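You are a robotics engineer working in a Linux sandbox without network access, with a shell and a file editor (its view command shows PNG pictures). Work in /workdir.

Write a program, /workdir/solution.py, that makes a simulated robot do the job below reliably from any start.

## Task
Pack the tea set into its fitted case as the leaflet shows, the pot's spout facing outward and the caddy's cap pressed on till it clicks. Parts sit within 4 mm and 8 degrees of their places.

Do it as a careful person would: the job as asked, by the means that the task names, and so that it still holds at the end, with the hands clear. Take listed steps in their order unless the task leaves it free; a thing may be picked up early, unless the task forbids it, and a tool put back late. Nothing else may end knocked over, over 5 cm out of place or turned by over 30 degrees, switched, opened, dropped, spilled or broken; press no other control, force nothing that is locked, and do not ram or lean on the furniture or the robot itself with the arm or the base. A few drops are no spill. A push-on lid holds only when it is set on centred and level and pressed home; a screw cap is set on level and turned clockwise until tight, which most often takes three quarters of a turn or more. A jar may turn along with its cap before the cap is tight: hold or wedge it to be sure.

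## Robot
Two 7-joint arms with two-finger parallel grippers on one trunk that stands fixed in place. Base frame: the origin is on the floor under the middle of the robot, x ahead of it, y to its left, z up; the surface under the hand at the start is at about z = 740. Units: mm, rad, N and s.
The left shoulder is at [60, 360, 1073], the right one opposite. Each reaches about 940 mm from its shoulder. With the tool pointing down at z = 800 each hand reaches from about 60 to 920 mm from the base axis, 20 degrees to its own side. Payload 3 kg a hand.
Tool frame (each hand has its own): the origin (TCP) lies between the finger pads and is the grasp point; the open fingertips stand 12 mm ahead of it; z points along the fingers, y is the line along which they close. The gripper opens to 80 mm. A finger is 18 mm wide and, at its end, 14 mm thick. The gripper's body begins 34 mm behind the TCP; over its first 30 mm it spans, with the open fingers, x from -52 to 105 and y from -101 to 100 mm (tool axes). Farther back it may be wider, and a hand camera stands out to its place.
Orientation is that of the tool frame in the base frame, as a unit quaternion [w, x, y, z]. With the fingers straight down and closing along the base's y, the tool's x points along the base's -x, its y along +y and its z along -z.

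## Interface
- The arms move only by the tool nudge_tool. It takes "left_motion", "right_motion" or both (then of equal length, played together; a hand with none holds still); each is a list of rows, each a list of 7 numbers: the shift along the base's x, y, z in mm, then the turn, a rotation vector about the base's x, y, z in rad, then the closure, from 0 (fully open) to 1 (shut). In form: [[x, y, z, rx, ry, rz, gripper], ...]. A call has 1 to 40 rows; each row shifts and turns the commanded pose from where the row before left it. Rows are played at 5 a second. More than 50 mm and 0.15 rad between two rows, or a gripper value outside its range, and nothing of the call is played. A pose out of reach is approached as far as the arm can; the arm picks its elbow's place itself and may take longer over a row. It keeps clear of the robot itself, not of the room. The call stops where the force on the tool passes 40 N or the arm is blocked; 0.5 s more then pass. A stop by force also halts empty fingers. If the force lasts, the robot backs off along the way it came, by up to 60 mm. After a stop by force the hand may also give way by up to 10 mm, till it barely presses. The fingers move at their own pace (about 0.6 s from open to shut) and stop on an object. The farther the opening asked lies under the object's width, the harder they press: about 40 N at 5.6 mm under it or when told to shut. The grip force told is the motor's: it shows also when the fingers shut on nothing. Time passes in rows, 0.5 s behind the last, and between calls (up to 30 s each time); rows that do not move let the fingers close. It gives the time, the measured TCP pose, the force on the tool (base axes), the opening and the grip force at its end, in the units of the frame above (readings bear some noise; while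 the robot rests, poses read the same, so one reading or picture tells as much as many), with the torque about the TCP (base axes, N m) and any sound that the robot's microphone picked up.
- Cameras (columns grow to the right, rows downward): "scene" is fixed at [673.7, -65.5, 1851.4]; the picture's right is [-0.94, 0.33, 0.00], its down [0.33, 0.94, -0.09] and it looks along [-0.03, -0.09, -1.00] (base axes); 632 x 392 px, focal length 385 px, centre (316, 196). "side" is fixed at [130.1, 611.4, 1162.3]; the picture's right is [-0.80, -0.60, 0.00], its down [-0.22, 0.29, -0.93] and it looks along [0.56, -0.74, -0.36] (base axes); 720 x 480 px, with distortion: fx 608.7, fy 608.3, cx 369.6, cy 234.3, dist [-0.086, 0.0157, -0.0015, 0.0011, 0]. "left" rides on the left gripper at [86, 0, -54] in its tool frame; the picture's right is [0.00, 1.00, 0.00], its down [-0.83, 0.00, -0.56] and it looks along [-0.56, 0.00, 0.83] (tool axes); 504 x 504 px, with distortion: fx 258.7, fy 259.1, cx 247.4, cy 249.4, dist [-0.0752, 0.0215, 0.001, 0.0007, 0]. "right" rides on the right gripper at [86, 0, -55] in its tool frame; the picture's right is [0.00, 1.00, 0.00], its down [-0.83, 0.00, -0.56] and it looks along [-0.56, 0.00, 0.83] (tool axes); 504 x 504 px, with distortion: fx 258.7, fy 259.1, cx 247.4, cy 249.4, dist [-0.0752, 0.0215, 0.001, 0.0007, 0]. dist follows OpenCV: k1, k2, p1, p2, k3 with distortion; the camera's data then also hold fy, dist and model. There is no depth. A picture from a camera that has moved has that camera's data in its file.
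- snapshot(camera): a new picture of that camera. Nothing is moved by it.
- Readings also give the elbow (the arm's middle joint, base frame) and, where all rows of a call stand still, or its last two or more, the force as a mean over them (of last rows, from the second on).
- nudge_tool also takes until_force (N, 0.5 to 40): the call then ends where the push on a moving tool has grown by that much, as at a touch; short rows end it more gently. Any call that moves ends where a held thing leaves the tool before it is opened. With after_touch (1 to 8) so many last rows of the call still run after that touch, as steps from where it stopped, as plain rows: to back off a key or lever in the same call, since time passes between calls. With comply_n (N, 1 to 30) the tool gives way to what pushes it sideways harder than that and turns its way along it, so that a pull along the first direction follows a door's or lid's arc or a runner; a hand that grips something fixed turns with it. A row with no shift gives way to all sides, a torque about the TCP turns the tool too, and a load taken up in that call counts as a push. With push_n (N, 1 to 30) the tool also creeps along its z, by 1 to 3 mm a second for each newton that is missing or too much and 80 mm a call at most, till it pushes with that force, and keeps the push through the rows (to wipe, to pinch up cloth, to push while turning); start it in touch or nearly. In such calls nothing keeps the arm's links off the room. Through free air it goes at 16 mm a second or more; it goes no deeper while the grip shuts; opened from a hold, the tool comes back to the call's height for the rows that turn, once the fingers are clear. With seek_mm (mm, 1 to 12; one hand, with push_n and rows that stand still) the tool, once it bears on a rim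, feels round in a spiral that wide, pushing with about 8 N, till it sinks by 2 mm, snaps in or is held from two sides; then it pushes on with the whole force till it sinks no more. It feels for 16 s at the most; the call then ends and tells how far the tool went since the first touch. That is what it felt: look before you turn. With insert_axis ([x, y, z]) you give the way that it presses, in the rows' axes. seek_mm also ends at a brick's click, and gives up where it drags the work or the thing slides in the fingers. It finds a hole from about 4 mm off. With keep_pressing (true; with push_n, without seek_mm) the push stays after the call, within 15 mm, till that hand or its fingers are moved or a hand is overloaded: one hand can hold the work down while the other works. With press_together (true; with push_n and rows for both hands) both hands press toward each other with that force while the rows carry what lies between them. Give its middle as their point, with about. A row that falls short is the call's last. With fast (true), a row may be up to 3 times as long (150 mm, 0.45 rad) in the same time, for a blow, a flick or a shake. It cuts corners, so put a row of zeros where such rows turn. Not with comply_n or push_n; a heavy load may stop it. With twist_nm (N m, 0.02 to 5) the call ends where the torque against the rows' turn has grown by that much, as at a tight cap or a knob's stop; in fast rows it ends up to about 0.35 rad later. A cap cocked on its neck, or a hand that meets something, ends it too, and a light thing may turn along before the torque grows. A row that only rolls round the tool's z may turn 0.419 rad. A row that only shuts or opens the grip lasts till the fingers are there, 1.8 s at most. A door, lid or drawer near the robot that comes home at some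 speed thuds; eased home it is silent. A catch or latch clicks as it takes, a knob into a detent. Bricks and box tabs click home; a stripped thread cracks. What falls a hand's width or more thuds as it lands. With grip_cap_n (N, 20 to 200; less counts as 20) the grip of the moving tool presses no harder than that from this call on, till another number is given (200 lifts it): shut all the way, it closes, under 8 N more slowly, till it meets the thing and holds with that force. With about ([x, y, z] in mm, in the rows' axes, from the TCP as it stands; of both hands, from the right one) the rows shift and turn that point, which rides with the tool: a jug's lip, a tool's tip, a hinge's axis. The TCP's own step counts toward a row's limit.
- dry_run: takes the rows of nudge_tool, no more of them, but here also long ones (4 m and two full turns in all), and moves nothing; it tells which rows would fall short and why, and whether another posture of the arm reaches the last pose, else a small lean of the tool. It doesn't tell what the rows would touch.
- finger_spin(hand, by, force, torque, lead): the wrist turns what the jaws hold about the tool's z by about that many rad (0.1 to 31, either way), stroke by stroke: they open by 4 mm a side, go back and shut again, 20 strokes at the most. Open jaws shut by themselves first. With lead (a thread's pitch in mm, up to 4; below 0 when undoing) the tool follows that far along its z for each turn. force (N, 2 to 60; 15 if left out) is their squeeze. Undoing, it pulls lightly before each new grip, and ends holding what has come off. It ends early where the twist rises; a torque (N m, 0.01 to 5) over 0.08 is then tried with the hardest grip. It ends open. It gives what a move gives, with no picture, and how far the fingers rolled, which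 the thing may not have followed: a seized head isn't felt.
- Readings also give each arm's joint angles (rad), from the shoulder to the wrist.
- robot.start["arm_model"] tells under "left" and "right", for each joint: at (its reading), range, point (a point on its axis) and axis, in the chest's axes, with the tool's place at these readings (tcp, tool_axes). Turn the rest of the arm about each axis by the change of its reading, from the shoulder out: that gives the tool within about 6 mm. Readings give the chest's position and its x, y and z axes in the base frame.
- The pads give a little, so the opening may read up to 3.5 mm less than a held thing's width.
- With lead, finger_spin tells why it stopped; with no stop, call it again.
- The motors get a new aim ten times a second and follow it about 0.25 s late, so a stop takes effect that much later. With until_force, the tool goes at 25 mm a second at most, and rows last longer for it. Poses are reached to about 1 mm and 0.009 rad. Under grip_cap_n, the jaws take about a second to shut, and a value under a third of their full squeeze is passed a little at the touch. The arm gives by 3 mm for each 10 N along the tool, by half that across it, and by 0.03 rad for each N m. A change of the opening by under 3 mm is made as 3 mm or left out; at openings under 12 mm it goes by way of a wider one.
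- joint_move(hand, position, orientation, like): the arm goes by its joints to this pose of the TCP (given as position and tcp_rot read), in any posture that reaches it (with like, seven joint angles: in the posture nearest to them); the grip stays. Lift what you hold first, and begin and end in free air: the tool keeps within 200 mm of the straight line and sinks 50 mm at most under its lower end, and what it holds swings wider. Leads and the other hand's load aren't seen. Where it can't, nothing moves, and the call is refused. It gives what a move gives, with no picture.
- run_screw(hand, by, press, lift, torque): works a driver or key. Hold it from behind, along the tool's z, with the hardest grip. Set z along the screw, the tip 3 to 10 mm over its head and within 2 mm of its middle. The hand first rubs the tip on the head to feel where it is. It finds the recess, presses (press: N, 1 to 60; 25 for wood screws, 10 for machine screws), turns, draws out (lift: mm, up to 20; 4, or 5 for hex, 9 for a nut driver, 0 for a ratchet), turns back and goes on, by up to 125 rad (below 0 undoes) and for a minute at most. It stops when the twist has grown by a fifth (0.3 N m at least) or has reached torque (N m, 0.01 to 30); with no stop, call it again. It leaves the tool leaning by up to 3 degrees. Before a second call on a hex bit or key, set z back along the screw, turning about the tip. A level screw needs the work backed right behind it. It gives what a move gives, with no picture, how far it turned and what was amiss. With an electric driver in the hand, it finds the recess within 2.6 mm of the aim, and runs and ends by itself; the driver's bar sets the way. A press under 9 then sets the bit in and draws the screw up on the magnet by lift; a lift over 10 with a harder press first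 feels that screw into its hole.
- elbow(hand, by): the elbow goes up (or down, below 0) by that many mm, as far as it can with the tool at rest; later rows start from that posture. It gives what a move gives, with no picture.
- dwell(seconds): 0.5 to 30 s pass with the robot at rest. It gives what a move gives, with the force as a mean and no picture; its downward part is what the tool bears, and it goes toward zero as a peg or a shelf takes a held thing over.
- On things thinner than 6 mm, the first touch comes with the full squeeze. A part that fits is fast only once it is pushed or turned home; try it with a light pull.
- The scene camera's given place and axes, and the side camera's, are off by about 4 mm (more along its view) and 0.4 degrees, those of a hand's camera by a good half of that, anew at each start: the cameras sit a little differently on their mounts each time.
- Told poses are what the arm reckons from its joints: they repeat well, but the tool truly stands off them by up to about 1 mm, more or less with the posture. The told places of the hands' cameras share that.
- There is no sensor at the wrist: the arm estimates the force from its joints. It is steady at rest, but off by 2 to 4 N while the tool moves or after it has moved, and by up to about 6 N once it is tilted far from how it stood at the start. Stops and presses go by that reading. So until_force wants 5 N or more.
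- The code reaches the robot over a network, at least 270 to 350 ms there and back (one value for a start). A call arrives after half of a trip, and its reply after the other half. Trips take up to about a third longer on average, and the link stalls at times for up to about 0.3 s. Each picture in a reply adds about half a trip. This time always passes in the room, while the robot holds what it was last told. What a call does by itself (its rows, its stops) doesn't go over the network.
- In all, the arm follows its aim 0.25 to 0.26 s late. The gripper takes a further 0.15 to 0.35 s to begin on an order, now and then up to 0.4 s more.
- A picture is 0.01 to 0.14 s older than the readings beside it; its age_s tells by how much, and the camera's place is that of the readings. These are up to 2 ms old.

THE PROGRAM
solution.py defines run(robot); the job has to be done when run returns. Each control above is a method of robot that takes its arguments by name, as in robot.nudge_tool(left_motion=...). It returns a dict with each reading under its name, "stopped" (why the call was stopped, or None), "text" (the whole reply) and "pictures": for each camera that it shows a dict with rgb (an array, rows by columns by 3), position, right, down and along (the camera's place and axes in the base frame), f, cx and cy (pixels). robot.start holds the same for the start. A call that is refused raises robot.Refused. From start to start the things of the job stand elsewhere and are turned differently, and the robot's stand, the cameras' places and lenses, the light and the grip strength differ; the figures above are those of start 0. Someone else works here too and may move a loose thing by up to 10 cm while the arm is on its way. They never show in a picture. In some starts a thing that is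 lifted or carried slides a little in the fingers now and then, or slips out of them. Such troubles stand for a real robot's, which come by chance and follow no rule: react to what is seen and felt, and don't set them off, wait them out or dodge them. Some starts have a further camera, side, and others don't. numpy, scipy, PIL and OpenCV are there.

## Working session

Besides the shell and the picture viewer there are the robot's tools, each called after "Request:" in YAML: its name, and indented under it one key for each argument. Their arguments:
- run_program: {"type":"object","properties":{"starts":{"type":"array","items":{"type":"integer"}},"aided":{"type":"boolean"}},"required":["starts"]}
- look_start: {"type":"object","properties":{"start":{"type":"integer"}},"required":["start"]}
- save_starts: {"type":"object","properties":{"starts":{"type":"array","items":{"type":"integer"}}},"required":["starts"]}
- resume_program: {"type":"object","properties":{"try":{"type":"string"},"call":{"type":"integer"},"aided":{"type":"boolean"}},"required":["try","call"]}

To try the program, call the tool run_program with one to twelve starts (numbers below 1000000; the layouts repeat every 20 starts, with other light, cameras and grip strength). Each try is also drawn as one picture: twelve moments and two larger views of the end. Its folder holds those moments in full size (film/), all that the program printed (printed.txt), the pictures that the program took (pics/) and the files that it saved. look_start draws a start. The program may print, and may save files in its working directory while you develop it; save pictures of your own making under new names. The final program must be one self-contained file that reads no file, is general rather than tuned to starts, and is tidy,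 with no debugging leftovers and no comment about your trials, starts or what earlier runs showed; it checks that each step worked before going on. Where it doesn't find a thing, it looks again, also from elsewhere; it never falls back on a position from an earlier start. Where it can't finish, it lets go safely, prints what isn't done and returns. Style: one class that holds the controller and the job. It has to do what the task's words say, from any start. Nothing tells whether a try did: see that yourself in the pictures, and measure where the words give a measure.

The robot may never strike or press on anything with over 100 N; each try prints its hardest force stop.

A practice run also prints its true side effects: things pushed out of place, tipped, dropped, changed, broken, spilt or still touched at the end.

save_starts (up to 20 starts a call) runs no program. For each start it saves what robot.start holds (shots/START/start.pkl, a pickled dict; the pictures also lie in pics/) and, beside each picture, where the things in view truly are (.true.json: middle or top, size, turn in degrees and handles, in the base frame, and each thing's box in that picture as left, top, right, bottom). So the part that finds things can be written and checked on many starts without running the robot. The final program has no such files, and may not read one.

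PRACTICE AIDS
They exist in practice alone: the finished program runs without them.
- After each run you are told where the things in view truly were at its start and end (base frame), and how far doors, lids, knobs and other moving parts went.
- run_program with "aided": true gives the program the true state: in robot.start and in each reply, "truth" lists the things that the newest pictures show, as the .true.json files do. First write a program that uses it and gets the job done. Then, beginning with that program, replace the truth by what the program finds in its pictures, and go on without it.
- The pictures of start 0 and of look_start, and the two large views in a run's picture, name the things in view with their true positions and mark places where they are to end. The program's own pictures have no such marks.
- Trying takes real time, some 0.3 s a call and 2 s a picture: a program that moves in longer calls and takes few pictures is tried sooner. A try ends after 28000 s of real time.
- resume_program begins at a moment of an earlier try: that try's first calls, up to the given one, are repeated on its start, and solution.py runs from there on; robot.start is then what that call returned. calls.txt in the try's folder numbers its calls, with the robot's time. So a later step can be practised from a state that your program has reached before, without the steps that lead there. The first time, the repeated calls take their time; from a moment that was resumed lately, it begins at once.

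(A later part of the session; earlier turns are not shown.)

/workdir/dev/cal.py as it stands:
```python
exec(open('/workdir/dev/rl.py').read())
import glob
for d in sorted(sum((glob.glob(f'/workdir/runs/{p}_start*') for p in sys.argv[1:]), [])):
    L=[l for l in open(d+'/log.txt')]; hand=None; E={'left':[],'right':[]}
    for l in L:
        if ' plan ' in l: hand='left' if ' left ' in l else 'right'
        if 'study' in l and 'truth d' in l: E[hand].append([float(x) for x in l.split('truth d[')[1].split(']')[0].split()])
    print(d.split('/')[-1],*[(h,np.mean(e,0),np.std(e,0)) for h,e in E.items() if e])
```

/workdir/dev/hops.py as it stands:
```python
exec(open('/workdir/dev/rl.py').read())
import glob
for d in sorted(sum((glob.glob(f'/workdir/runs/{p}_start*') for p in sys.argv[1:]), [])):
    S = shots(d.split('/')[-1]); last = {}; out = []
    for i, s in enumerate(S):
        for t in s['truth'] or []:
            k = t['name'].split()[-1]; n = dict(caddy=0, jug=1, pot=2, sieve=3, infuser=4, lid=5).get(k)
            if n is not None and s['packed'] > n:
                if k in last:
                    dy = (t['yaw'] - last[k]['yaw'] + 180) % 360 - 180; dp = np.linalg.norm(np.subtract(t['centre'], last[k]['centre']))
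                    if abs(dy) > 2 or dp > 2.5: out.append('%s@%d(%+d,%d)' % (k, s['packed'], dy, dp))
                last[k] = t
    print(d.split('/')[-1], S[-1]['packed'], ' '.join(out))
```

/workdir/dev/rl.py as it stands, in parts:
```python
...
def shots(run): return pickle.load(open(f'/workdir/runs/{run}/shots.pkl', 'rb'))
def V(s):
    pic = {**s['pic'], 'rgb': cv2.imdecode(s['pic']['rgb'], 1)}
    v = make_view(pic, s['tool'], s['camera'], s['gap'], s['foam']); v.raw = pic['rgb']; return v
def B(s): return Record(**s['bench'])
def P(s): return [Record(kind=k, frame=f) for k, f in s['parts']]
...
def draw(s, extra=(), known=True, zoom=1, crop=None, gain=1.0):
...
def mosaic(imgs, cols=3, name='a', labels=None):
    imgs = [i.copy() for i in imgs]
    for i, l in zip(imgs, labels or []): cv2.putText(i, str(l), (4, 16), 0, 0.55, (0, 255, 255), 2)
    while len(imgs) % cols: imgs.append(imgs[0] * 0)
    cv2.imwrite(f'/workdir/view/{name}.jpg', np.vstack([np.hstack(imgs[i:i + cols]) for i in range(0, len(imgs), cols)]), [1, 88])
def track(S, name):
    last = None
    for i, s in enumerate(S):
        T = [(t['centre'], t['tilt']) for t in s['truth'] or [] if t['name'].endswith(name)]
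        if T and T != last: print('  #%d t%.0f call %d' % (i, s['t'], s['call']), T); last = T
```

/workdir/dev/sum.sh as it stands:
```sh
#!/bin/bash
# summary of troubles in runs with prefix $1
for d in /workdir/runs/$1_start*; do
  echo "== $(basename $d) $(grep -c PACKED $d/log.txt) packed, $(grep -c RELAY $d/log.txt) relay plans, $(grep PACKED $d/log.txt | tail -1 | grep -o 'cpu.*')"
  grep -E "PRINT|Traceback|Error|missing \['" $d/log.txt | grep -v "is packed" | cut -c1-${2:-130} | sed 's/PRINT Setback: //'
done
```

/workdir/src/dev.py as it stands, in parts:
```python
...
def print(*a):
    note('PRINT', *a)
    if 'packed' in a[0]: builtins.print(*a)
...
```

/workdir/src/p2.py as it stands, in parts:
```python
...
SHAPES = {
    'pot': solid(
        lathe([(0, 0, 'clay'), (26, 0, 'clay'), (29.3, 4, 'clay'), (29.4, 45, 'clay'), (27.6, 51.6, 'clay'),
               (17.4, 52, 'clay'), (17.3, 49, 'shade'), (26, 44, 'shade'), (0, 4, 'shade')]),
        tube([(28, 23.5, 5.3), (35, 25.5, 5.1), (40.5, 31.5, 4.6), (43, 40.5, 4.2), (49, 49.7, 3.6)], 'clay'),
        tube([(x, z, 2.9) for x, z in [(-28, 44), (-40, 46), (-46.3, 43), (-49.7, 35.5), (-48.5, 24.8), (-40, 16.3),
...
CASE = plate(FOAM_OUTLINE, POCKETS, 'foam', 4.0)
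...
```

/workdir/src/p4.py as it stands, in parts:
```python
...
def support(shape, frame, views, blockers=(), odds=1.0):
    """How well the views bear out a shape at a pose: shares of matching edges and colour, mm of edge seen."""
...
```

Request:
run_program:
  starts: [3,5,6,9]
  aided: true

```text
start 3: the program ran to its end; ended at 1407 s after 728 calls; force stops 0; side effects: none; picture: runs/013_start3/film.png
truly, at the start (base frame, mm): small clay pot middle [660.0, 195.0, 775.0], turned -82.0 degrees; steel infuser middle [670.0, 325.0, 768.0], turned -90.0 degrees; clay pot lid middle [578.0, 150.0, 761.0], turned -90.0 degrees; pale green serving jug middle [665.0, -255.0, 778.0], turned -90.0 degrees; bamboo sieve middle [652.0, -446.0, 760.0], turned -92.0 degrees; blue tea caddy middle [468.0, -379.0, 779.0], turned -103.0 degrees; pale green tasting cup middle [575.0, 240.0, 767.0], turned -90.0 degrees; pale green tasting cup middle [612.0, 339.0, 767.0], turned 92.0 degrees; pale green tasting cup middle [580.0, -255.0, 767.0], turned -90.0 degrees; pale green tasting cup middle [585.0, -340.0, 767.0], turned -90.0 degrees; square bamboo saucer middle [495.0, 155.0, 753.0], turned -96.0 degrees; square bamboo saucer middle [490.0, 240.0, 753.0], turned -92.0 degrees; square bamboo saucer middle [341.0, 346.0, 744.0], turned 78.0 degrees; square bamboo saucer middle [495.0, -255.0, 753.0], turned -84.0 degrees; bamboo tongs middle [520.0, -527.0, 747.0], turned -15.0 degrees; bamboo pot brush middle [531.0, -380.0, 756.0], turned -93.0 degrees
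truly, at the end (base frame, mm): small clay pot middle [625.0, 25.0, 785.0], turned -90.0 degrees; steel infuser middle [624.0, 25.0, 800.0], turned -110.0 degrees; clay pot lid middle [624.0, 25.0, 824.0], turned -93.0 degrees; pale green serving jug middle [626.0, -77.0, 788.0], turned -90.0 degrees; bamboo sieve middle [628.0, -77.0, 815.0], turned -87.0 degrees; blue tea caddy middle [626.0, -151.0, 789.0], turned -103.0 degrees; pale green tasting cup middle [554.0, 53.0, 777.0], turned -79.0 degrees; pale green tasting cup middle [553.0, 53.0, 787.0], turned 96.0 degrees; pale green tasting cup middle [555.0, -13.0, 777.0], turned -84.0 degrees; pale green tasting cup middle [555.0, -13.0, 787.0], turned -58.0 degrees; square bamboo saucer middle [555.0, -117.0, 763.0], turned 180.0 degrees; square bamboo saucer middle [555.0, -118.0, 779.0], turned -90.0 degrees; square bamboo saucer middle [554.0, -118.0, 787.0], turned 90.0 degrees; square bamboo saucer middle [554.0, -117.0, 771.0], turned -180.0 degrees; bamboo tongs middle [498.0, 18.0, 782.0], turned -89.0 degrees; bamboo pot brush middle [499.0, -120.0, 782.0], turned -90.0 degrees
The tea set is packed.

start 5: the program ran to its end; ended at 1567 s after 847 calls; force stops 0; side effects: none; picture: runs/013_start5/film.png
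truly, at the start (base frame, mm): small clay pot middle [681.0, 255.0, 775.0], turned -158.0 degrees; steel infuser middle [677.0, 342.0, 768.0], turned -116.0 degrees; clay pot lid middle [578.0, 200.0, 761.0], turned -90.0 degrees; pale green serving jug middle [665.0, -205.0, 778.0], turned -90.0 degrees; bamboo sieve middle [576.0, -432.0, 756.0], turned -51.0 degrees; blue tea caddy middle [727.0, -423.0, 775.0], turned 134.0 degrees; pale green tasting cup middle [575.0, 290.0, 767.0], turned -90.0 degrees; pale green tasting cup middle [584.0, 416.0, 767.0], turned 37.0 degrees; pale green tasting cup middle [580.0, -205.0, 767.0], turned -90.0 degrees; pale green tasting cup middle [585.0, -290.0, 767.0], turned -90.0 degrees; square bamboo saucer middle [495.0, 205.0, 753.0], turned -96.0 degrees; square bamboo saucer middle [336.0, 380.0, 744.0], turned 145.0 degrees; square bamboo saucer middle [495.0, 375.0, 753.0], turned -88.0 degrees; square bamboo saucer middle [495.0, -205.0, 753.0], turned -84.0 degrees; bamboo tongs middle [515.0, -331.0, 756.0], turned -90.0 degrees; bamboo pot brush middle [472.0, -330.0, 756.0], turned -90.0 degrees
truly, at the end (base frame, mm): small clay pot middle [625.0, 75.0, 785.0], turned -90.0 degrees; steel infuser middle [625.0, 76.0, 800.0], turned -129.0 degrees; clay pot lid middle [626.0, 77.0, 824.0], turned -86.0 degrees; pale green serving jug middle [625.0, -27.0, 788.0], turned -94.0 degrees; bamboo sieve middle [625.0, -27.0, 815.0], turned -58.0 degrees; blue tea caddy middle [624.0, -101.0, 789.0], turned -166.0 degrees; pale green tasting cup middle [554.0, 103.0, 777.0], turned -73.0 degrees; pale green tasting cup middle [553.0, 103.0, 787.0], turned 26.0 degrees; pale green tasting cup middle [554.0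, 36.0, 777.0], turned -84.0 degrees; pale green tasting cup middle [553.0, 36.0, 787.0], turned -97.0 degrees; square bamboo saucer middle [553.0, -68.0, 779.0], turned 0.0 degrees; square bamboo saucer middle [553.0, -68.0, 787.0], turned 180.0 degrees; square bamboo saucer middle [553.0, -68.0, 763.0], turned -90.0 degrees; square bamboo saucer middle [553.0, -68.0, 771.0], turned 180.0 degrees; bamboo tongs middle [495.0, 67.0, 782.0], turned -88.0 degrees; bamboo pot brush middle [497.0, -70.0, 782.0], turned -90.0 degrees
The tea set is packed.

start 6: the program ran to its end; ended at 1340 s after 689 calls; force stops 0; side effects: none; picture: runs/013_start6/film.png
truly, at the start (base frame, mm): small clay pot middle [680.0, 178.0, 775.0], turned -25.0 degrees; steel infuser middle [743.0, 282.0, 759.0], turned -123.0 degrees; clay pot lid middle [578.0, 100.0, 761.0], turned -90.0 degrees; pale green serving jug middle [665.0, -305.0, 778.0], turned -90.0 degrees; bamboo sieve middle [606.0, -509.0, 760.0], turned -95.0 degrees; blue tea caddy middle [682.0, -510.0, 779.0], turned -161.0 degrees; pale green tasting cup middle [575.0, 190.0, 767.0], turned -90.0 degrees; pale green tasting cup middle [598.0, 355.0, 759.0], turned 169.0 degrees; pale green tasting cup middle [580.0, -305.0, 767.0], turned -90.0 degrees; pale green tasting cup middle [585.0, -390.0, 767.0], turned -90.0 degrees; square bamboo saucer middle [495.0, 105.0, 753.0], turned -96.0 degrees; square bamboo saucer middle [334.0, 291.0, 744.0], turned 57.0 degrees; square bamboo saucer middle [501.0, 290.0, 753.0], turned -6.0 degrees; square bamboo saucer middle [495.0, -305.0, 753.0], turned -84.0 degrees; bamboo tongs middle [515.0, -431.0, 756.0], turned -90.0 degrees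; bamboo pot brush middle [472.0, -430.0, 756.0], turned -90.0 degrees
truly, at the end (base frame, mm): small clay pot middle [625.0, -26.0, 785.0], turned -89.0 degrees; steel infuser middle [624.0, -26.0, 800.0], turned -147.0 degrees; clay pot lid middle [624.0, -26.0, 824.0], turned -90.0 degrees; pale green serving jug middle [624.0, -127.0, 788.0], turned -90.0 degrees; bamboo sieve middle [625.0, -127.0, 815.0], turned -97.0 degrees; blue tea caddy middle [625.0, -201.0, 789.0], turned -162.0 degrees; pale green tasting cup middle [553.0, 1.0, 777.0], turned -95.0 degrees; pale green tasting cup middle [554.0, -65.0, 787.0], turned 26.0 degrees; pale green tasting cup middle [553.0, 2.0, 787.0], turned -90.0 degrees; pale green tasting cup middle [553.0, -64.0, 777.0], turned -92.0 degrees; square bamboo saucer middle [554.0, -168.0, 763.0], turned -180.0 degrees; square bamboo saucer middle [554.0, -168.0, 787.0], turned 0.0 degrees; square bamboo saucer middle [553.0, -168.0, 779.0], turned -90.0 degrees; square bamboo saucer middle [554.0, -168.0, 771.0], turned -180.0 degrees; bamboo tongs middle [496.0, -32.0, 782.0], turned -90.0 degrees; bamboo pot brush middle [497.0, -171.0, 782.0], turned -89.0 degrees
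The tea set is packed.

start 9: the program ran to its end; ended at 1204 s after 644 calls; force stops 0; side effects: none; picture: runs/013_start9/film.png
truly, at the start (base frame, mm): small clay pot middle [769.0, 127.0, 775.0], turned 179.0 degrees; steel infuser middle [805.0, 219.0, 768.0], turned -18.0 degrees; clay pot lid middle [678.0, 50.0, 761.0], turned -90.0 degrees; pale green serving jug middle [765.0, -355.0, 778.0], turned -90.0 degrees; bamboo sieve middle [706.0, -529.0, 760.0], turned -91.0 degrees; blue tea caddy middle [790.0, -587.0, 775.0], turned -30.0 degrees; pale green tasting cup middle [675.0, 140.0, 767.0], turned -90.0 degrees; pale green tasting cup middle [731.0, 226.0, 767.0], turned -173.0 degrees; pale green tasting cup middle [680.0, -355.0, 767.0], turned -90.0 degrees; pale green tasting cup middle [685.0, -440.0, 767.0], turned -90.0 degrees; square bamboo saucer middle [595.0, 55.0, 753.0], turned -96.0 degrees; square bamboo saucer middle [590.0, 140.0, 753.0], turned -92.0 degrees; square bamboo saucer middle [573.0, 265.0, 753.0], turned -38.0 degrees; square bamboo saucer middle [595.0, -355.0, 753.0], turned -84.0 degrees; bamboo tongs middle [490.0, -560.0, 747.0], turned 148.0 degrees; bamboo pot brush middle [572.0, -480.0, 756.0], turned -90.0 degrees
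truly, at the end (base frame, mm): small clay pot middle [728.0, -76.0, 785.0], turned -90.0 degrees; steel infuser middle [728.0, -75.0, 800.0], turned -16.0 degrees; clay pot lid middle [728.0, -74.0, 824.0], turned -91.0 degrees; pale green serving jug middle [727.0, -178.0, 788.0], turned -91.0 degrees; bamboo sieve middle [727.0, -177.0, 815.0], turned -59.0 degrees; blue tea caddy middle [726.0, -251.0, 789.0], turned -13.0 degrees; pale green tasting cup middle [655.0, -49.0, 787.0], turned -86.0 degrees; pale green tasting cup middle [656.0, -115.0, 787.0], turned -174.0 degrees; pale green tasting cup middle [656.0, -115.0, 777.0], turned -104.0 degrees; pale green tasting cup middle [655.0, -48.0, 777.0], turned -85.0 degrees; square bamboo saucer middle [655.0, -218.0, 763.0], turned 180.0 degrees; square bamboo saucer middle [655.0, -218.0, 779.0], turned 179.0 degrees; square bamboo saucer middle [654.0, -218.0, 787.0], turned -91.0 degrees; square bamboo saucer middle [655.0, -219.0, 771.0], turned 180.0 degrees; bamboo tongs middle [598.0, -82.0, 782.0], turned -91.0 degrees; bamboo pot brush middle [598.0, -221.0, 782.0], turned -90.0 degrees
The tea set is packed.
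```

```bash
cd /workdir; sed -i 's/PRINT Trying again: /PRINT Setback: /' dev/sum.sh; dev/sum.sh 013; python3 dev/hops.py 013; python3 dev/cal.py 013; grep -h -B3 pressed runs/013_start*/log.txt | cut -c1-220 | grep -E "stop|pressed"; grep -c "changed by as much" runs/013_start*/log.txt; head -5 runs/013_start3/calls.txt; grep "attempt at" runs/013_start3/log.txt | head -3
```

```text
== 013_start3 17 packed, 3 relay plans, cpu 128
1012.8 the tongs is not where it was.
1065.4 the tongs is not where it was.
1124.1 the tongs is not where it was.
1176.6 the tongs is not where it was.
1228.3 the tongs is not where it was.
== 013_start5 17 packed, 2 relay plans, cpu 116
 260.2 the lid is not where it was.
 290.3 the lid is not where it was.
 320.4 the lid is not where it was.
 350.5 the lid is not where it was.
 380.6 the lid is not where it was.
 410.8 the lid is not where it was.
 441.0 the lid is not where it was.
 471.6 the lid is not where it was.
 501.6 the lid is not where it was.
 531.9 the lid is not where it was.
 561.8 the lid is not where it was.
 591.7 the lid is not where it was.
== 013_start6 17 packed, 7 relay plans, cpu 124
 399.3 the infuser was not gripped.
 463.1 the infuser was not gripped.
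== 013_start9 18 packed, 2 relay plans, cpu 94
 533.9 PRINT The sieve no longer sits right.
013_start3 17 sieve@4(+3,2)
013_start5 17 jug@10(-3,1) sieve@10(-3,1)
013_start6 17 
013_start9 17 sieve@6(+4,93) sieve@6(+37,111) sieve@6(+0,9) sieve@6(+0,17)
013_start3 ('left', array([-0.4,  0.8,  0.3]), array([0.3, 0.4, 0.2])) ('right', array([-0.4, -0.2,  0.3]), array([0.6, 0.4, 0.4]))
013_start5 ('left', array([0.4, 0.3, 0.2]), array([0.4, 0.3, 0.3])) ('right', array([-0.3, -0.6, -0.3]), array([0.2, 0.4, 0.6]))
013_start6 ('left', array([0.1, 0.4, 1.6]), array([0.4, 0.4, 0.4])) ('right', array([0.5, 0.5, 1.6]), array([0.3, 0.4, 0.5]))
013_start9 ('left', array([ 0.6,  0.6, -0.8]), array([0.2, 0.5, 0.3])) ('right', array([-0.4,  0.9, -0.8]), array([0.4, 0.3, 0.3]))
 493.3    stop 262 right None [626.3, -150.7, 823.1] [-1.8, 0.0, -1.7] gap 44.5 ['heard: snap']
 495.2   pressed True [-1.8, 0.0, -1.7]
 885.6    stop 497 right None [624.0, -101.1, 822.4] [0.0, 0.7, -0.3] gap 44.5 ['heard: snap']
 887.5   pressed True [0.0, 0.7, -0.3]
 694.2    stop 342 right None [625.1, -199.6, 824.7] [0.3, 0.3, -0.4] gap 43.8 ['heard: snap']
 696.0   pressed True [0.3, 0.3, -0.4]
 500.7    stop 268 right stopped in row 9 (right hand): the force on the tool changed by as much as was asked; the commanded pose now lies on the row's line, as far along as the tool got [725.4, -249.7, 822.0] [0.1, 1.9,
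 505.1    stop 270 right None [725.9, -249.5, 824.2] [1.0, 1.3, 0.3] gap 44.5 ['heard: snap']
 507.4   pressed True [1.0, 1.3, 0.3]
runs/013_start3/log.txt:1
runs/013_start5/log.txt:2
runs/013_start6/log.txt:2
runs/013_start9/log.txt:3
1 3.5 s nudge_tool
2 3.9 s dry_run
3 7.2 s nudge_tool
4 7.5 s snapshot
5 8.7 s dry_run
   0.0 -- attempt at call 0
 174.8 -- attempt at call 90
 238.2 -- attempt at call 125
```

View /workdir/runs/013_start5/film.png

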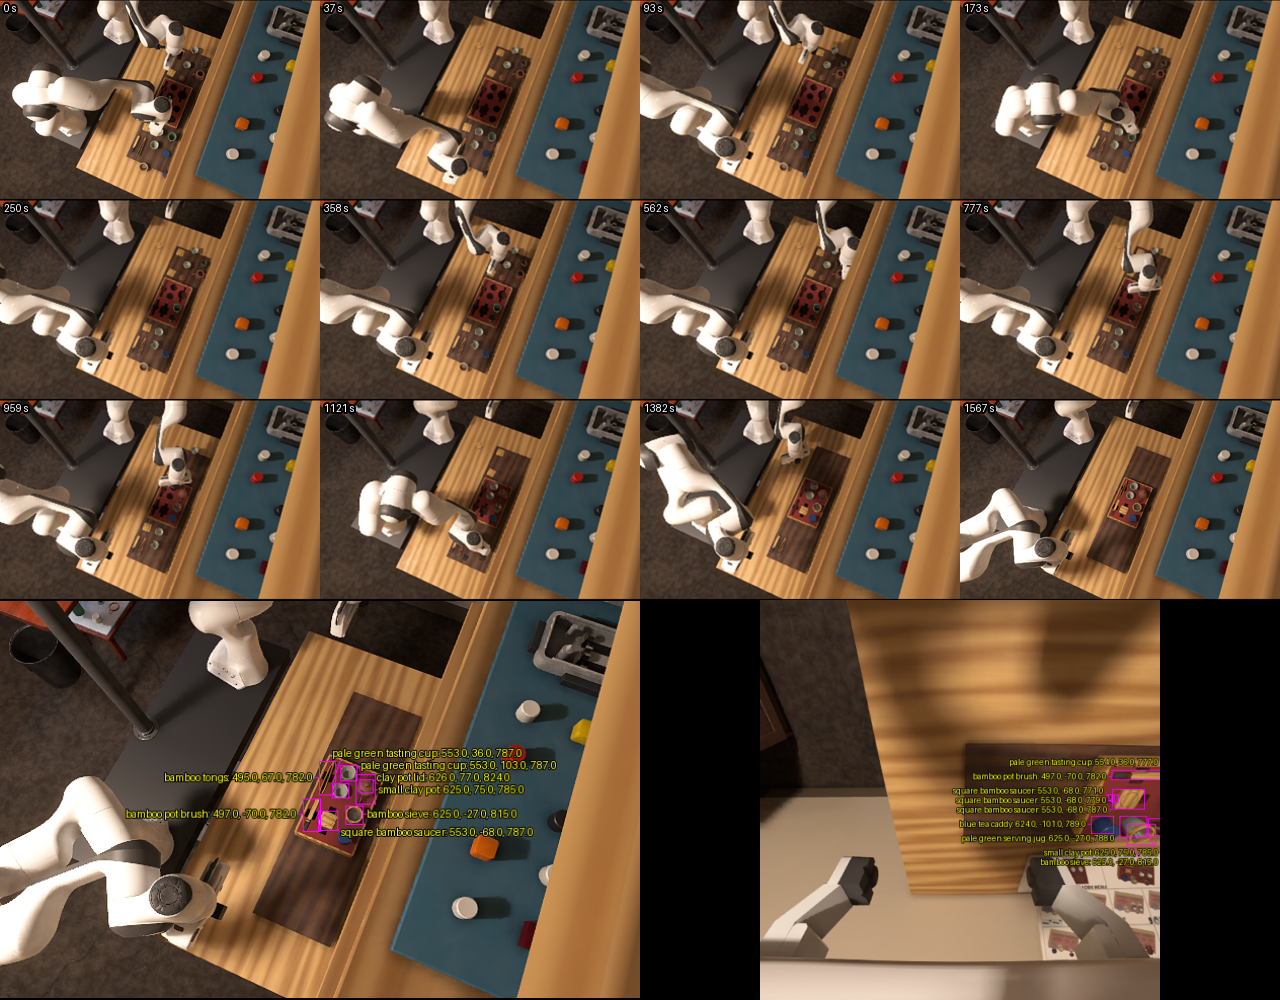

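```bash
cd /workdir && awk '$1>225 && $1<325' runs/013_start5/log.txt | cut -c1-200; echo; awk '$1>985 && $1<1070' runs/013_start3/log.txt | cut -c1-200;  awk '$1>1220 && $1<1330' runs/013_start3/log.txt | cut -c1-200; echo; awk '$1>365 && $1<560' runs/013_start6/log.txt | cut -c1-220
```

```text
 225.4   release [ 0.7  0.2  1.4 -0.1  0.1 -0.3] [-3.0, -0.3, 2.8] call 117
 244.1   case #42 True [-0.2 -0.3  0.   0.   0.   0. ]
 244.1   inplace #42 1 True True e0.86 c0.78 s0.84 mm757 [ 52.7 -26.8 -27.7] t0.4 y-92
 244.1 PACKED 2 jug [ 52.7 -26.8 -27.7] t0.4 y-92 | truth d[-0.3 -0.8 -0.6] t0 y-91.0 cpu 38
 244.1 -- attempt at call 129
 250.2 plan 2 pot left direct c2.6 lean 0 0 tilt 0 0 w59 open 75 head -157 -90 call 131
 260.2 PRINT Setback: the lid is not where it was.
 260.2 -- attempt at call 136
 277.9   case #47 True [ 0.3  0.7  0.6  0.  -0.   0. ]
 277.9   near [578.2 200.  761.8] #50 []
 277.9 refound [('lid', '[578.2 200.1 749.5] t0.0 y0', 0.85, '| truth d[0.2 0.1 0.6] t0 y-90.0')] []
 277.9 plan 2 pot left direct c2.6 lean 0 0 tilt 0 0 w59 open 75 head -157 -90 call 149
 290.3 PRINT Setback: the lid is not where it was.
 290.3 -- attempt at call 154
 308.3   case #53 True [-0.1  0.2  0.3  0.   0.  -0. ]
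 308.3   near [578.2 200.1 761.6] #56 []
 308.3 refound [('lid', '[578.1 200.3 749.6] t0.0 y0', 0.85, '| truth d[0.1 0.3 0.7] t0 y-90.0')] []
 308.3 plan 2 pot left direct c2.6 lean 0 0 tilt 0 0 w59 open 75 head -157 -90 call 167
 320.4 PRINT Setback: the lid is not where it was.
 320.4 -- attempt at call 172

 986.0 plan 15 tongs right direct c7.4 lean 0 0 tilt 0 0 w14 open 30 head 165 90 call 514
 999.3   study #138 [ 518.8 -527.   740.1] t0.0 y-15 s0.73 | truth d[-1.2  0.   0.6] t0 y-15.0
 999.3 plan 15 tongs right direct c7.4 lean 0 0 tilt 0 0 w14 open 30 head 165 90 call 521
1007.2   study #139 [ 518.9 -526.9  740. ] t0.0 y-15 s0.48 | truth d[-1.1  0.1  0.5] t0 y-15.0
1012.8 PRINT Setback: the tongs is not where it was.
1012.8 -- attempt at call 527
1032.0   case #141 False [0. 0. 0. 0. 0. 0.]
1032.0   near [ 518.9 -526.9  747.5] #144 []
1032.0 refound [('tongs', '[ 518.6 -526.6  739.4] t0.0 y-15', 0.59, '| truth d[-1.4  0.4 -0.1] t0 y-15.0')] []
1032.0 plan 15 tongs right direct c7.4 lean 0 0 tilt 0 0 w14 open 30 head 165 90 call 540
1052.0   study #146 [ 518.3 -526.6  739.6] t0.0 y-15 s0.76 | truth d[-1.7  0.4  0.1] t0 y-15.0
1052.0 plan 15 tongs right direct c7.4 lean 0 0 tilt 0 0 w14 open 30 head 165 90 call 547
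1060.0   study #147 [ 518.2 -526.6  739.7] t0.0 y-15 s0.47 | truth d[-1.8  0.4  0.2] t0 y-15.0
1065.4 PRINT Setback: the tongs is not where it was.
1065.4 -- attempt at call 553
1222.9   study #171 [ 518.9 -527.   739.6] t0.0 y-15 s0.45 | truth d[-1.1  0.   0.1] t0 y-15.0
1228.3 PRINT Setback: the tongs is not where it was.
1228.3 -- attempt at call 631
1247.5   case #173 False [0. 0. 0. 0. 0. 0.]
1247.5   near [ 518.9 -527.   747.1] #176 []
1247.5 refound [('tongs', '[ 518.7 -526.9  739.5] t0.0 y-15', 0.58, '| truth d[-1.3  0.1 -0. ] t0 y-15.0')] []
1247.5 plan 15 tongs right direct c7.4 lean 0 0 tilt 0 0 w14 open 30 head 165 90 call 644
1267.1   study #178 [ 518.9 -527.4  740.2] t0.0 y-15 s0.78 | truth d[-1.1 -0.4  0.7] t0 y-15.0
1267.1 plan 15 tongs right direct c7.4 lean 0 0 tilt 0 0 w14 open 30 head 165 90 call 651
1275.0   study #179 [ 519.3 -527.6  740.4] t0.0 y-15 s0.53 | truth d[-0.7 -0.6  0.9] t0 y-15.0
1280.3   study #180 [ 519.8 -527.7  740.2] t0.0 y-15 s0.33 | truth d[-0.2 -0.7  0.7] t0 y-15.0
1293.3   load #181 [ 1.9  0.3  0.  -0.   0.1 -0.1] e0.80 gap 12.6 err [  0.6   2.9 -26.9   0.2  -0.    0.2]
1293.3   case #181 True [ 0.4 -1.4 -0.1  0.  -0.  -0. ]
1296.0   load #182 [ 0.3  0.1 -0.1 -0.1  0.  -0. ] e0.83 gap 12.6 err [ -1.    1.4 -16.   -0.1  -0.2   0.2]
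1296.0   case #182 True [ 0.   0.  -0.1  0.  -0.   0. ]
1298.0   load #183 [ 0.1 -0.  -0.  -0.1  0.  -0. ] e0.85 gap 12.6 err [  0.4   0.2 -16.8  -0.1   0.3  -0.3]
1298.0   case #183 True [ 0.   0.  -0.1 -0.  -0.  -0. ]
1302.7   release [ 0.4 -0.5  3.6 -0.  -0.2 -0.1] [-1.9, -1.4, 0.2] call 669
1319.9   case #184 True [-0.2  0.5 -0.1  0.   0.  -0.1]
1319.9   inplace #184 15 True True e0.80 c0.83 s0.79 mm1299 [-76.   68.4 -11.4] t0.3 y-89
1319.9 PACKED 16 tongs [-76.   68.4 -11.4] t0.3 y-89 | truth d[0.4 0.6 0.6] t0 y-90.0 cpu 127
1319.9 -- attempt at call 680
1319.9 plan 16 brush right direct c6.2 lean 0 0 tilt 0 0 w14 open 30 head 87 90 call 681

 375.1   study #60 [724.6 282.5 757.7] t82.0 y88 s0.60 | truth d[0.6 0.5 1.4] t82 y-123.0
 375.1 plan 4 infuser left RELAY [400.  203.3 743.7] c11.0 lean 20 54 tilt 82 8 w41 open 57 head -180 -90 call 195
 388.0   study #61 [724.6 282.5 758. ] t82.1 y88 s0.64 | truth d[0.6 0.4 1.6] t82 y-123.0
 394.1   study #62 [724.3 282.4 757.6] t82.0 y89 s0.74 | truth d[0.3 0.5 1.3] t82 y-123.0
 399.3 PRINT Setback: the infuser was not gripped.
 399.3 -- attempt at call 204
 413.0    dry left hand would fall short: row 1 (row 1: the arm is stretched; short by 30.0 mm and 0.035 rad; no clear posture reaches the last pose from here; it d
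 416.8   case #63 True [ 1.6 -0.2  0.   0.  -0.  -0.2]
 416.8   near [743.3 282.5 760.3] #65 []
 416.8 refound [('infuser', '[729.1 281.  758.3] t82.0 y90', 0.53, '| truth d[0.  0.6 1.9] t82 y-113.0')] []
 416.8 plan 4 infuser left RELAY [400.  203.4 743.7] c11.1 lean 20 54 tilt 82 8 w41 open 57 head -181 -90 call 216
 440.3   study #67 [728.5 282.  758.1] t82.0 y88 s0.58 | truth d[-0.5  1.2  1.7] t82 y-113.0
 440.3 plan 4 infuser left RELAY [400.  203.3 743.7] c11.1 lean 20 54 tilt 82 8 w41 open 57 head -182 -90 call 223
 452.2   study #68 [728.5 282.  758.3] t82.0 y88 s0.65 | truth d[-0.5  1.1  1.9] t82 y-113.0
 458.3   study #69 [728.5 282.5 758.1] t82.0 y88 s0.75 | truth d[-0.6  1.4  1.7] t82 y-113.0
 463.1 PRINT Setback: the infuser was not gripped.
 463.1 -- attempt at call 232
 476.7    dry left hand would fall short: row 1 (row 1: the arm is stretched; short by 33.0 mm and 0.052 rad; no clear posture reaches the last pose from here; it d
 480.5   case #70 False [0. 0. 0. 0. 0. 0.]
 480.5   near [747.4 281.4 760.7] #72 []
 480.5 refound [('infuser', '[732.6 290.1 758. ] t82.0 y91', 0.54, '| truth d[0.6 0.3 1.6] t82 y125.0')] []
 480.5 plan 4 infuser left RELAY [400.  170.  741.6] c11.1 lean 20 62 tilt 82 0 w41 open 57 head -179 -135 call 244
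 502.6   study #74 [732.4 290.4 757.7] t82.0 y90 s0.61 | truth d[0.3 0.5 1.4] t82 y125.0
 502.6 plan 4 infuser left RELAY [400.  170.  741.6] c11.1 lean 20 62 tilt 82 0 w41 open 57 head -180 -135 call 251
 514.5   study #75 [732.4 290.5 757.7] t82.1 y90 s0.64 | truth d[0.3 0.5 1.4] t82 y125.0
 520.5   study #76 [732.3 291.  757.6] t82.0 y90 s0.72 | truth d[0.2 0.8 1.3] t82 y125.0
 535.1   load #77 [ 0.   0.  -0.6  0.   0.4  0.4] e0.78 gap 39.8 err [ 225.6 -196.5   14.3   -0.3   -0.4   -0.2]
 537.9    stop 265 left stopped in row 9 (left hand): the force on the tool changed by as much as was asked; the commanded pose now lies on the row's line, as far along as the tool got [396.0, 166.5, 774.1] [-0.6, 1.3, 4
 540.5   release [-226.6  194.6  -41.6    0.    -0.1    0.3] [-0.6, 1.3, 4.9] call 265
 545.5 -- attempt at call 268
 555.8 plan 4 infuser right direct c4.0 lean 0 0 tilt 0 0 w41 open 57 head 90 90 call 270
```

```bash
cd /workdir && awk '$1>470 && $1<680' runs/013_start9/log.txt | cut -c1-230; python3 - <<'EOF'
exec(open('/workdir/dev/rl.py').read())
S=shots('013_start9'); track(S,'sieve')
EOF
```

```text
 473.3   study #73 [ 797.6 -424.   748.3] t0.0 y-2 s0.82 
 473.3 plan 6 cap right direct c5.4 lean 0 0 tilt 0 0 w45 open 61 head 28 30 call 253
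 480.6   study #74 [ 797.6 -424.   748. ] t0.0 y-2 s0.83 
 486.1   study #75 [ 797.7 -424.3  748.1] t0.0 y-2 s0.81 
 495.9   load #76 [ 0.  -0.   0.  -0.   0.1  0. ] e0.94 gap 44.5 err [  0.3  -0.1 -26.1   0.   -0.2  -0. ]
 495.9   case #76 True [ 0.1  0.3 -0.1  0.   0.  -0. ]
 498.6   load #77 [ 0.  -0.  -0.  -0.   0.1  0. ] e0.95 gap 44.5 err [  0.2   0.2 -16.5   0.   -0.2  -0. ]
 498.6   case #77 True [ 0.  -0.1 -0.1  0.   0.  -0. ]
 500.7    stop 268 right stopped in row 9 (right hand): the force on the tool changed by as much as was asked; the commanded pose now lies on the row's line, as far along as the tool got [725.4, -249.7, 822.0] [0.1, 1.9, 2.7] gap 
 505.1    stop 270 right None [725.9, -249.5, 824.2] [1.0, 1.3, 0.3] gap 44.5 ['heard: snap']
 507.4   pressed True [1.0, 1.3, 0.3]
 509.3   release [ 0.2 -0.2 -0.3 -0.  -0.2  0. ] [0.5, 1.7, 0.8] call 271
 516.5   case #78 True [-0.  -0.1 -0.   0.  -0.   0. ]
 516.5   inplace #78 6 True True e0.73 c0.98 s0.68 mm178 [  51.2 -100.3   21.2] t0.7 y-0
 516.5 PACKED 7 cap [  51.2 -100.3   21.2] t0.7 y-0  cpu 49
 516.5 -- attempt at call 276
 533.9   case #79 True [-0.1  0.  -0.1  0.   0.   0. ]
 533.9   inplace #82 3 False True e0.31 c0.09 s0.08 mm998 [ 52.9 -25.6  18. ] t2.8 y0
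 533.9 PRINT The sieve no longer sits right.
 533.9   inplace #82 5 True True e0.56 c0.55 s0.43 mm480 [52.6 76.2 25.8] t1.4 y-0
 543.2   case #83 True [ 0.   0.1  0.   0.  -0.  -0. ]
 543.2   inplace #83 3 False True e0.31 c0.12 s0.08 mm728 [ 53.4 -25.2  17.9] t4.0 y-0
 551.5    dry right hand would fall short: row 1 (row 1: the arm is stretched; short by 38.0 mm and 0.052 rad; no clear posture reaches the last pose from here; it 
 555.3   case #85 True [-0.2 -0.1 -0.   0.  -0.  -0. ]
 555.3   near [ 724.  -175.5  814.8] #87 []
 555.3 refound [('sieve', '[ 796.9 -194.   748.2] t0.0 y-155', 0.76, '| truth d[-1.1  1.  -0.8] t0 y-96.0')] []
 555.3 plan 6 sieve right direct c5.2 lean 0 0 tilt 0 0 w54 open 70 head -5 45 call 305
 562.9   study #88 [ 797.2 -193.8  748.2] t0.0 y-156 s0.81 | truth d[-0.8  1.2 -0.8] t0 y-96.0
 562.9 plan 6 sieve right direct c5.0 lean 0 0 tilt 0 0 w54 open 70 head 9 45 call 309
 570.7   study #89 [ 797.2 -193.9  748.3] t0.0 y-157 s0.83 | truth d[-0.8  1.1 -0.7] t0 y-96.0
 575.9   study #90 [ 797.5 -194.2  748.2] t0.0 y-156 s0.64 | truth d[-0.5  0.8 -0.8] t0 y-96.0
 585.1   load #91 [ 0.  -0.1 -0.1  0.  -0.   0. ] e0.85 gap 52.5 err [  0.3  -0.6 -26.2   0.1   0.3  -0.2]
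 585.1   case #91 True [ 0.2  0.1  0.   0.  -0.   0. ]
 587.7   load #92 [ 0. -0. -0.  0.  0.  0.] e0.86 gap 52.5 err [  0.2   0.5 -17.3   0.    0.1   0.2]
 587.7   case #92 True [ 0.   0.2  0.   0.  -0.  -0. ]
 592.7   release [ 1.   0.2  1.  -0.  -0.1  0.3] [-0.9, 0.4, 4.6] call 324
 600.1   case #93 True [-0.2 -0.2  0.1  0.  -0.   0. ]
 600.1   inplace #93 3 True True e0.85 c0.83 s0.82 mm382 [ 52.  -26.9  18.2] t0.4 y-120
 600.1 PACKED 7 sieve [ 52.  -26.9  18.2] t0.4 y-120 | truth d[-1.3  0.3  0. ] t0 y-59.0 cpu 53
 600.1 -- attempt at call 329
 600.1 plan 7 cup right direct c3.5 lean 0 0 tilt 0 0 w50 open 66 head 38 45 call 330
 610.7   study #94 [ 684.6 -439.2  748.3] t0.0 y-6 s0.69 | truth d[-0.4  0.8 -0.7] t0 y-90.0
 610.7 plan 7 cup right direct c3.4 lean 0 0 tilt 0 0 w50 open 66 head 39 45 call 333
 619.1   study #95 [ 684.7 -439.2  748.1] t0.0 y-5 s0.76 | truth d[-0.3  0.8 -0.9] t0 y-90.0
 624.5   study #96 [ 684.6 -439.3  747.8] t0.0 y-6 s0.79 | truth d[-0.4  0.7 -1.2] t0 y-90.0
 638.7   load #97 [-0.3  0.1  0.1 -0.   0.4 -0. ] e0.80 gap 48.3 err [  0.4   0.4 -41.1   0.4  -0.1   0.2]
 638.7   case #97 True [-0.3 -0.  -0.   0.  -0.   0. ]
 641.1   load #98 [ 0.   0.   0.  -0.   0.2 -0. ] e0.80 gap 48.3 err [  0.1  -0.5 -32.1   0.1  -0.4  -0.2]
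 641.1   case #98 True [ 0.1  0.   0.   0.  -0.  -0. ]
 647.6   release [-0.3  0.3  0.2 -0.1  0.  -0.2] [-0.5, 0.7, 2.2] call 349
 654.6   case #99 True [ 0.4 -0.2 -0.   0.   0.  -0. ]
 654.6   inplace #99 7 True True e0.76 c0.77 s0.72 mm257 [-20.2 101.8 -27.6] t0.2 y0
 654.6 PACKED 8 cup [-20.2 101.8 -27.6] t0.2 y0 | truth d[-1.2  0.6 -0.8] t0 y-85.0 cpu 62
 654.6 -- attempt at call 354
 654.6 plan 8 cup right direct c3.3 lean 0 0 tilt 0 0 w50 open 66 head 58 60 call 355
 664.6   study #100 [ 679.5 -354.4  748.3] t0.0 y-113 s0.69 | truth d[-0.5  0.6 -0.7] t0 y-90.0
 664.6 plan 8 cup right direct c3.4 lean 0 0 tilt 0 0 w50 open 66 head 67 60 call 358
 673.7   study #101 [ 679.6 -354.4  748.2] t0.0 y-108 s0.75 | truth d[-0.4  0.6 -0.8] t0 y-90.0
 679.1   study #102 [ 679.6 -354.2  748. ] t0.0 y-110 s0.79 | truth d[-0.4  0.8 -1. ] t0 y-90.0
  #0 t8 call 4 [([706.0, -529.0, 760.0], 0)]
  #55 t346 call 182 [([726.0, -177.0, 841.0], 0)]
  #56 t348 call 184 [([724.0, -177.0, 831.0], 0)]
  #57 t360 call 191 [([725.0, -176.0, 815.0], 0)]
  #78 t516 call 276 [([798.0, -195.0, 760.0], 0)]
  #91 t585 call 320 [([724.0, -176.0, 841.0], 0)]
  #92 t588 call 322 [([725.0, -177.0, 832.0], 0)]
  #93 t600 call 329 [([726.0, -176.0, 815.0], 0)]
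  #99 t655 call 354 [([726.0, -177.0, 815.0], 0)]
  #156 t1113 call 591 [([727.0, -177.0, 815.0], 0)]
```

```bash
cd /workdir && python3 - <<'EOF'
exec(open('/workdir/dev/rl.py').read())
S=shots('013_start5'); I=[i for i,s in enumerate(S) if 250<s['t']<261]; print(I)
s=S[I[-1]]; lid=[p for p in P(s) if p.kind=='lid'][0]; bl=[(SHAPES[p.kind],p.frame) for p in P(s) if p.kind!='lid']+[(CASE,B(s).case)]
print(support(SHAPES['lid'],lid.frame,[V(s)],bl))
S3=shots('013_start3'); S6=shots('013_start6')
print([(i,S6[i]['gap']) for i in range(60,64)])
mosaic([draw(S[I[-1]]),draw(S3[140]),draw(S6[62]),draw(S6[69])],cols=2)
EOF
sed -n 196,206p runs/013_start6/calls.txt
```

```text
[45, 46]
namespace(edges=np.float64(0.7148421749448723), colour=np.float32(0.14908169), seen=np.float64(189.2241956325295), score=np.float64(0.21290452444289298))
[(60, 79.5), (61, 56.6), (62, 56.6), (63, 79.9)]
196 384.4 s nudge_tool
197 388.0 s nudge_tool
198 388.4 s snapshot
199 390.1 s nudge_tool
200 394.1 s nudge_tool
201 394.4 s snapshot
202 396.6 s nudge_tool
203 397.9 s nudge_tool
204 399.3 s nudge_tool
205 399.6 s dry_run
206 408.5 s nudge_tool
```

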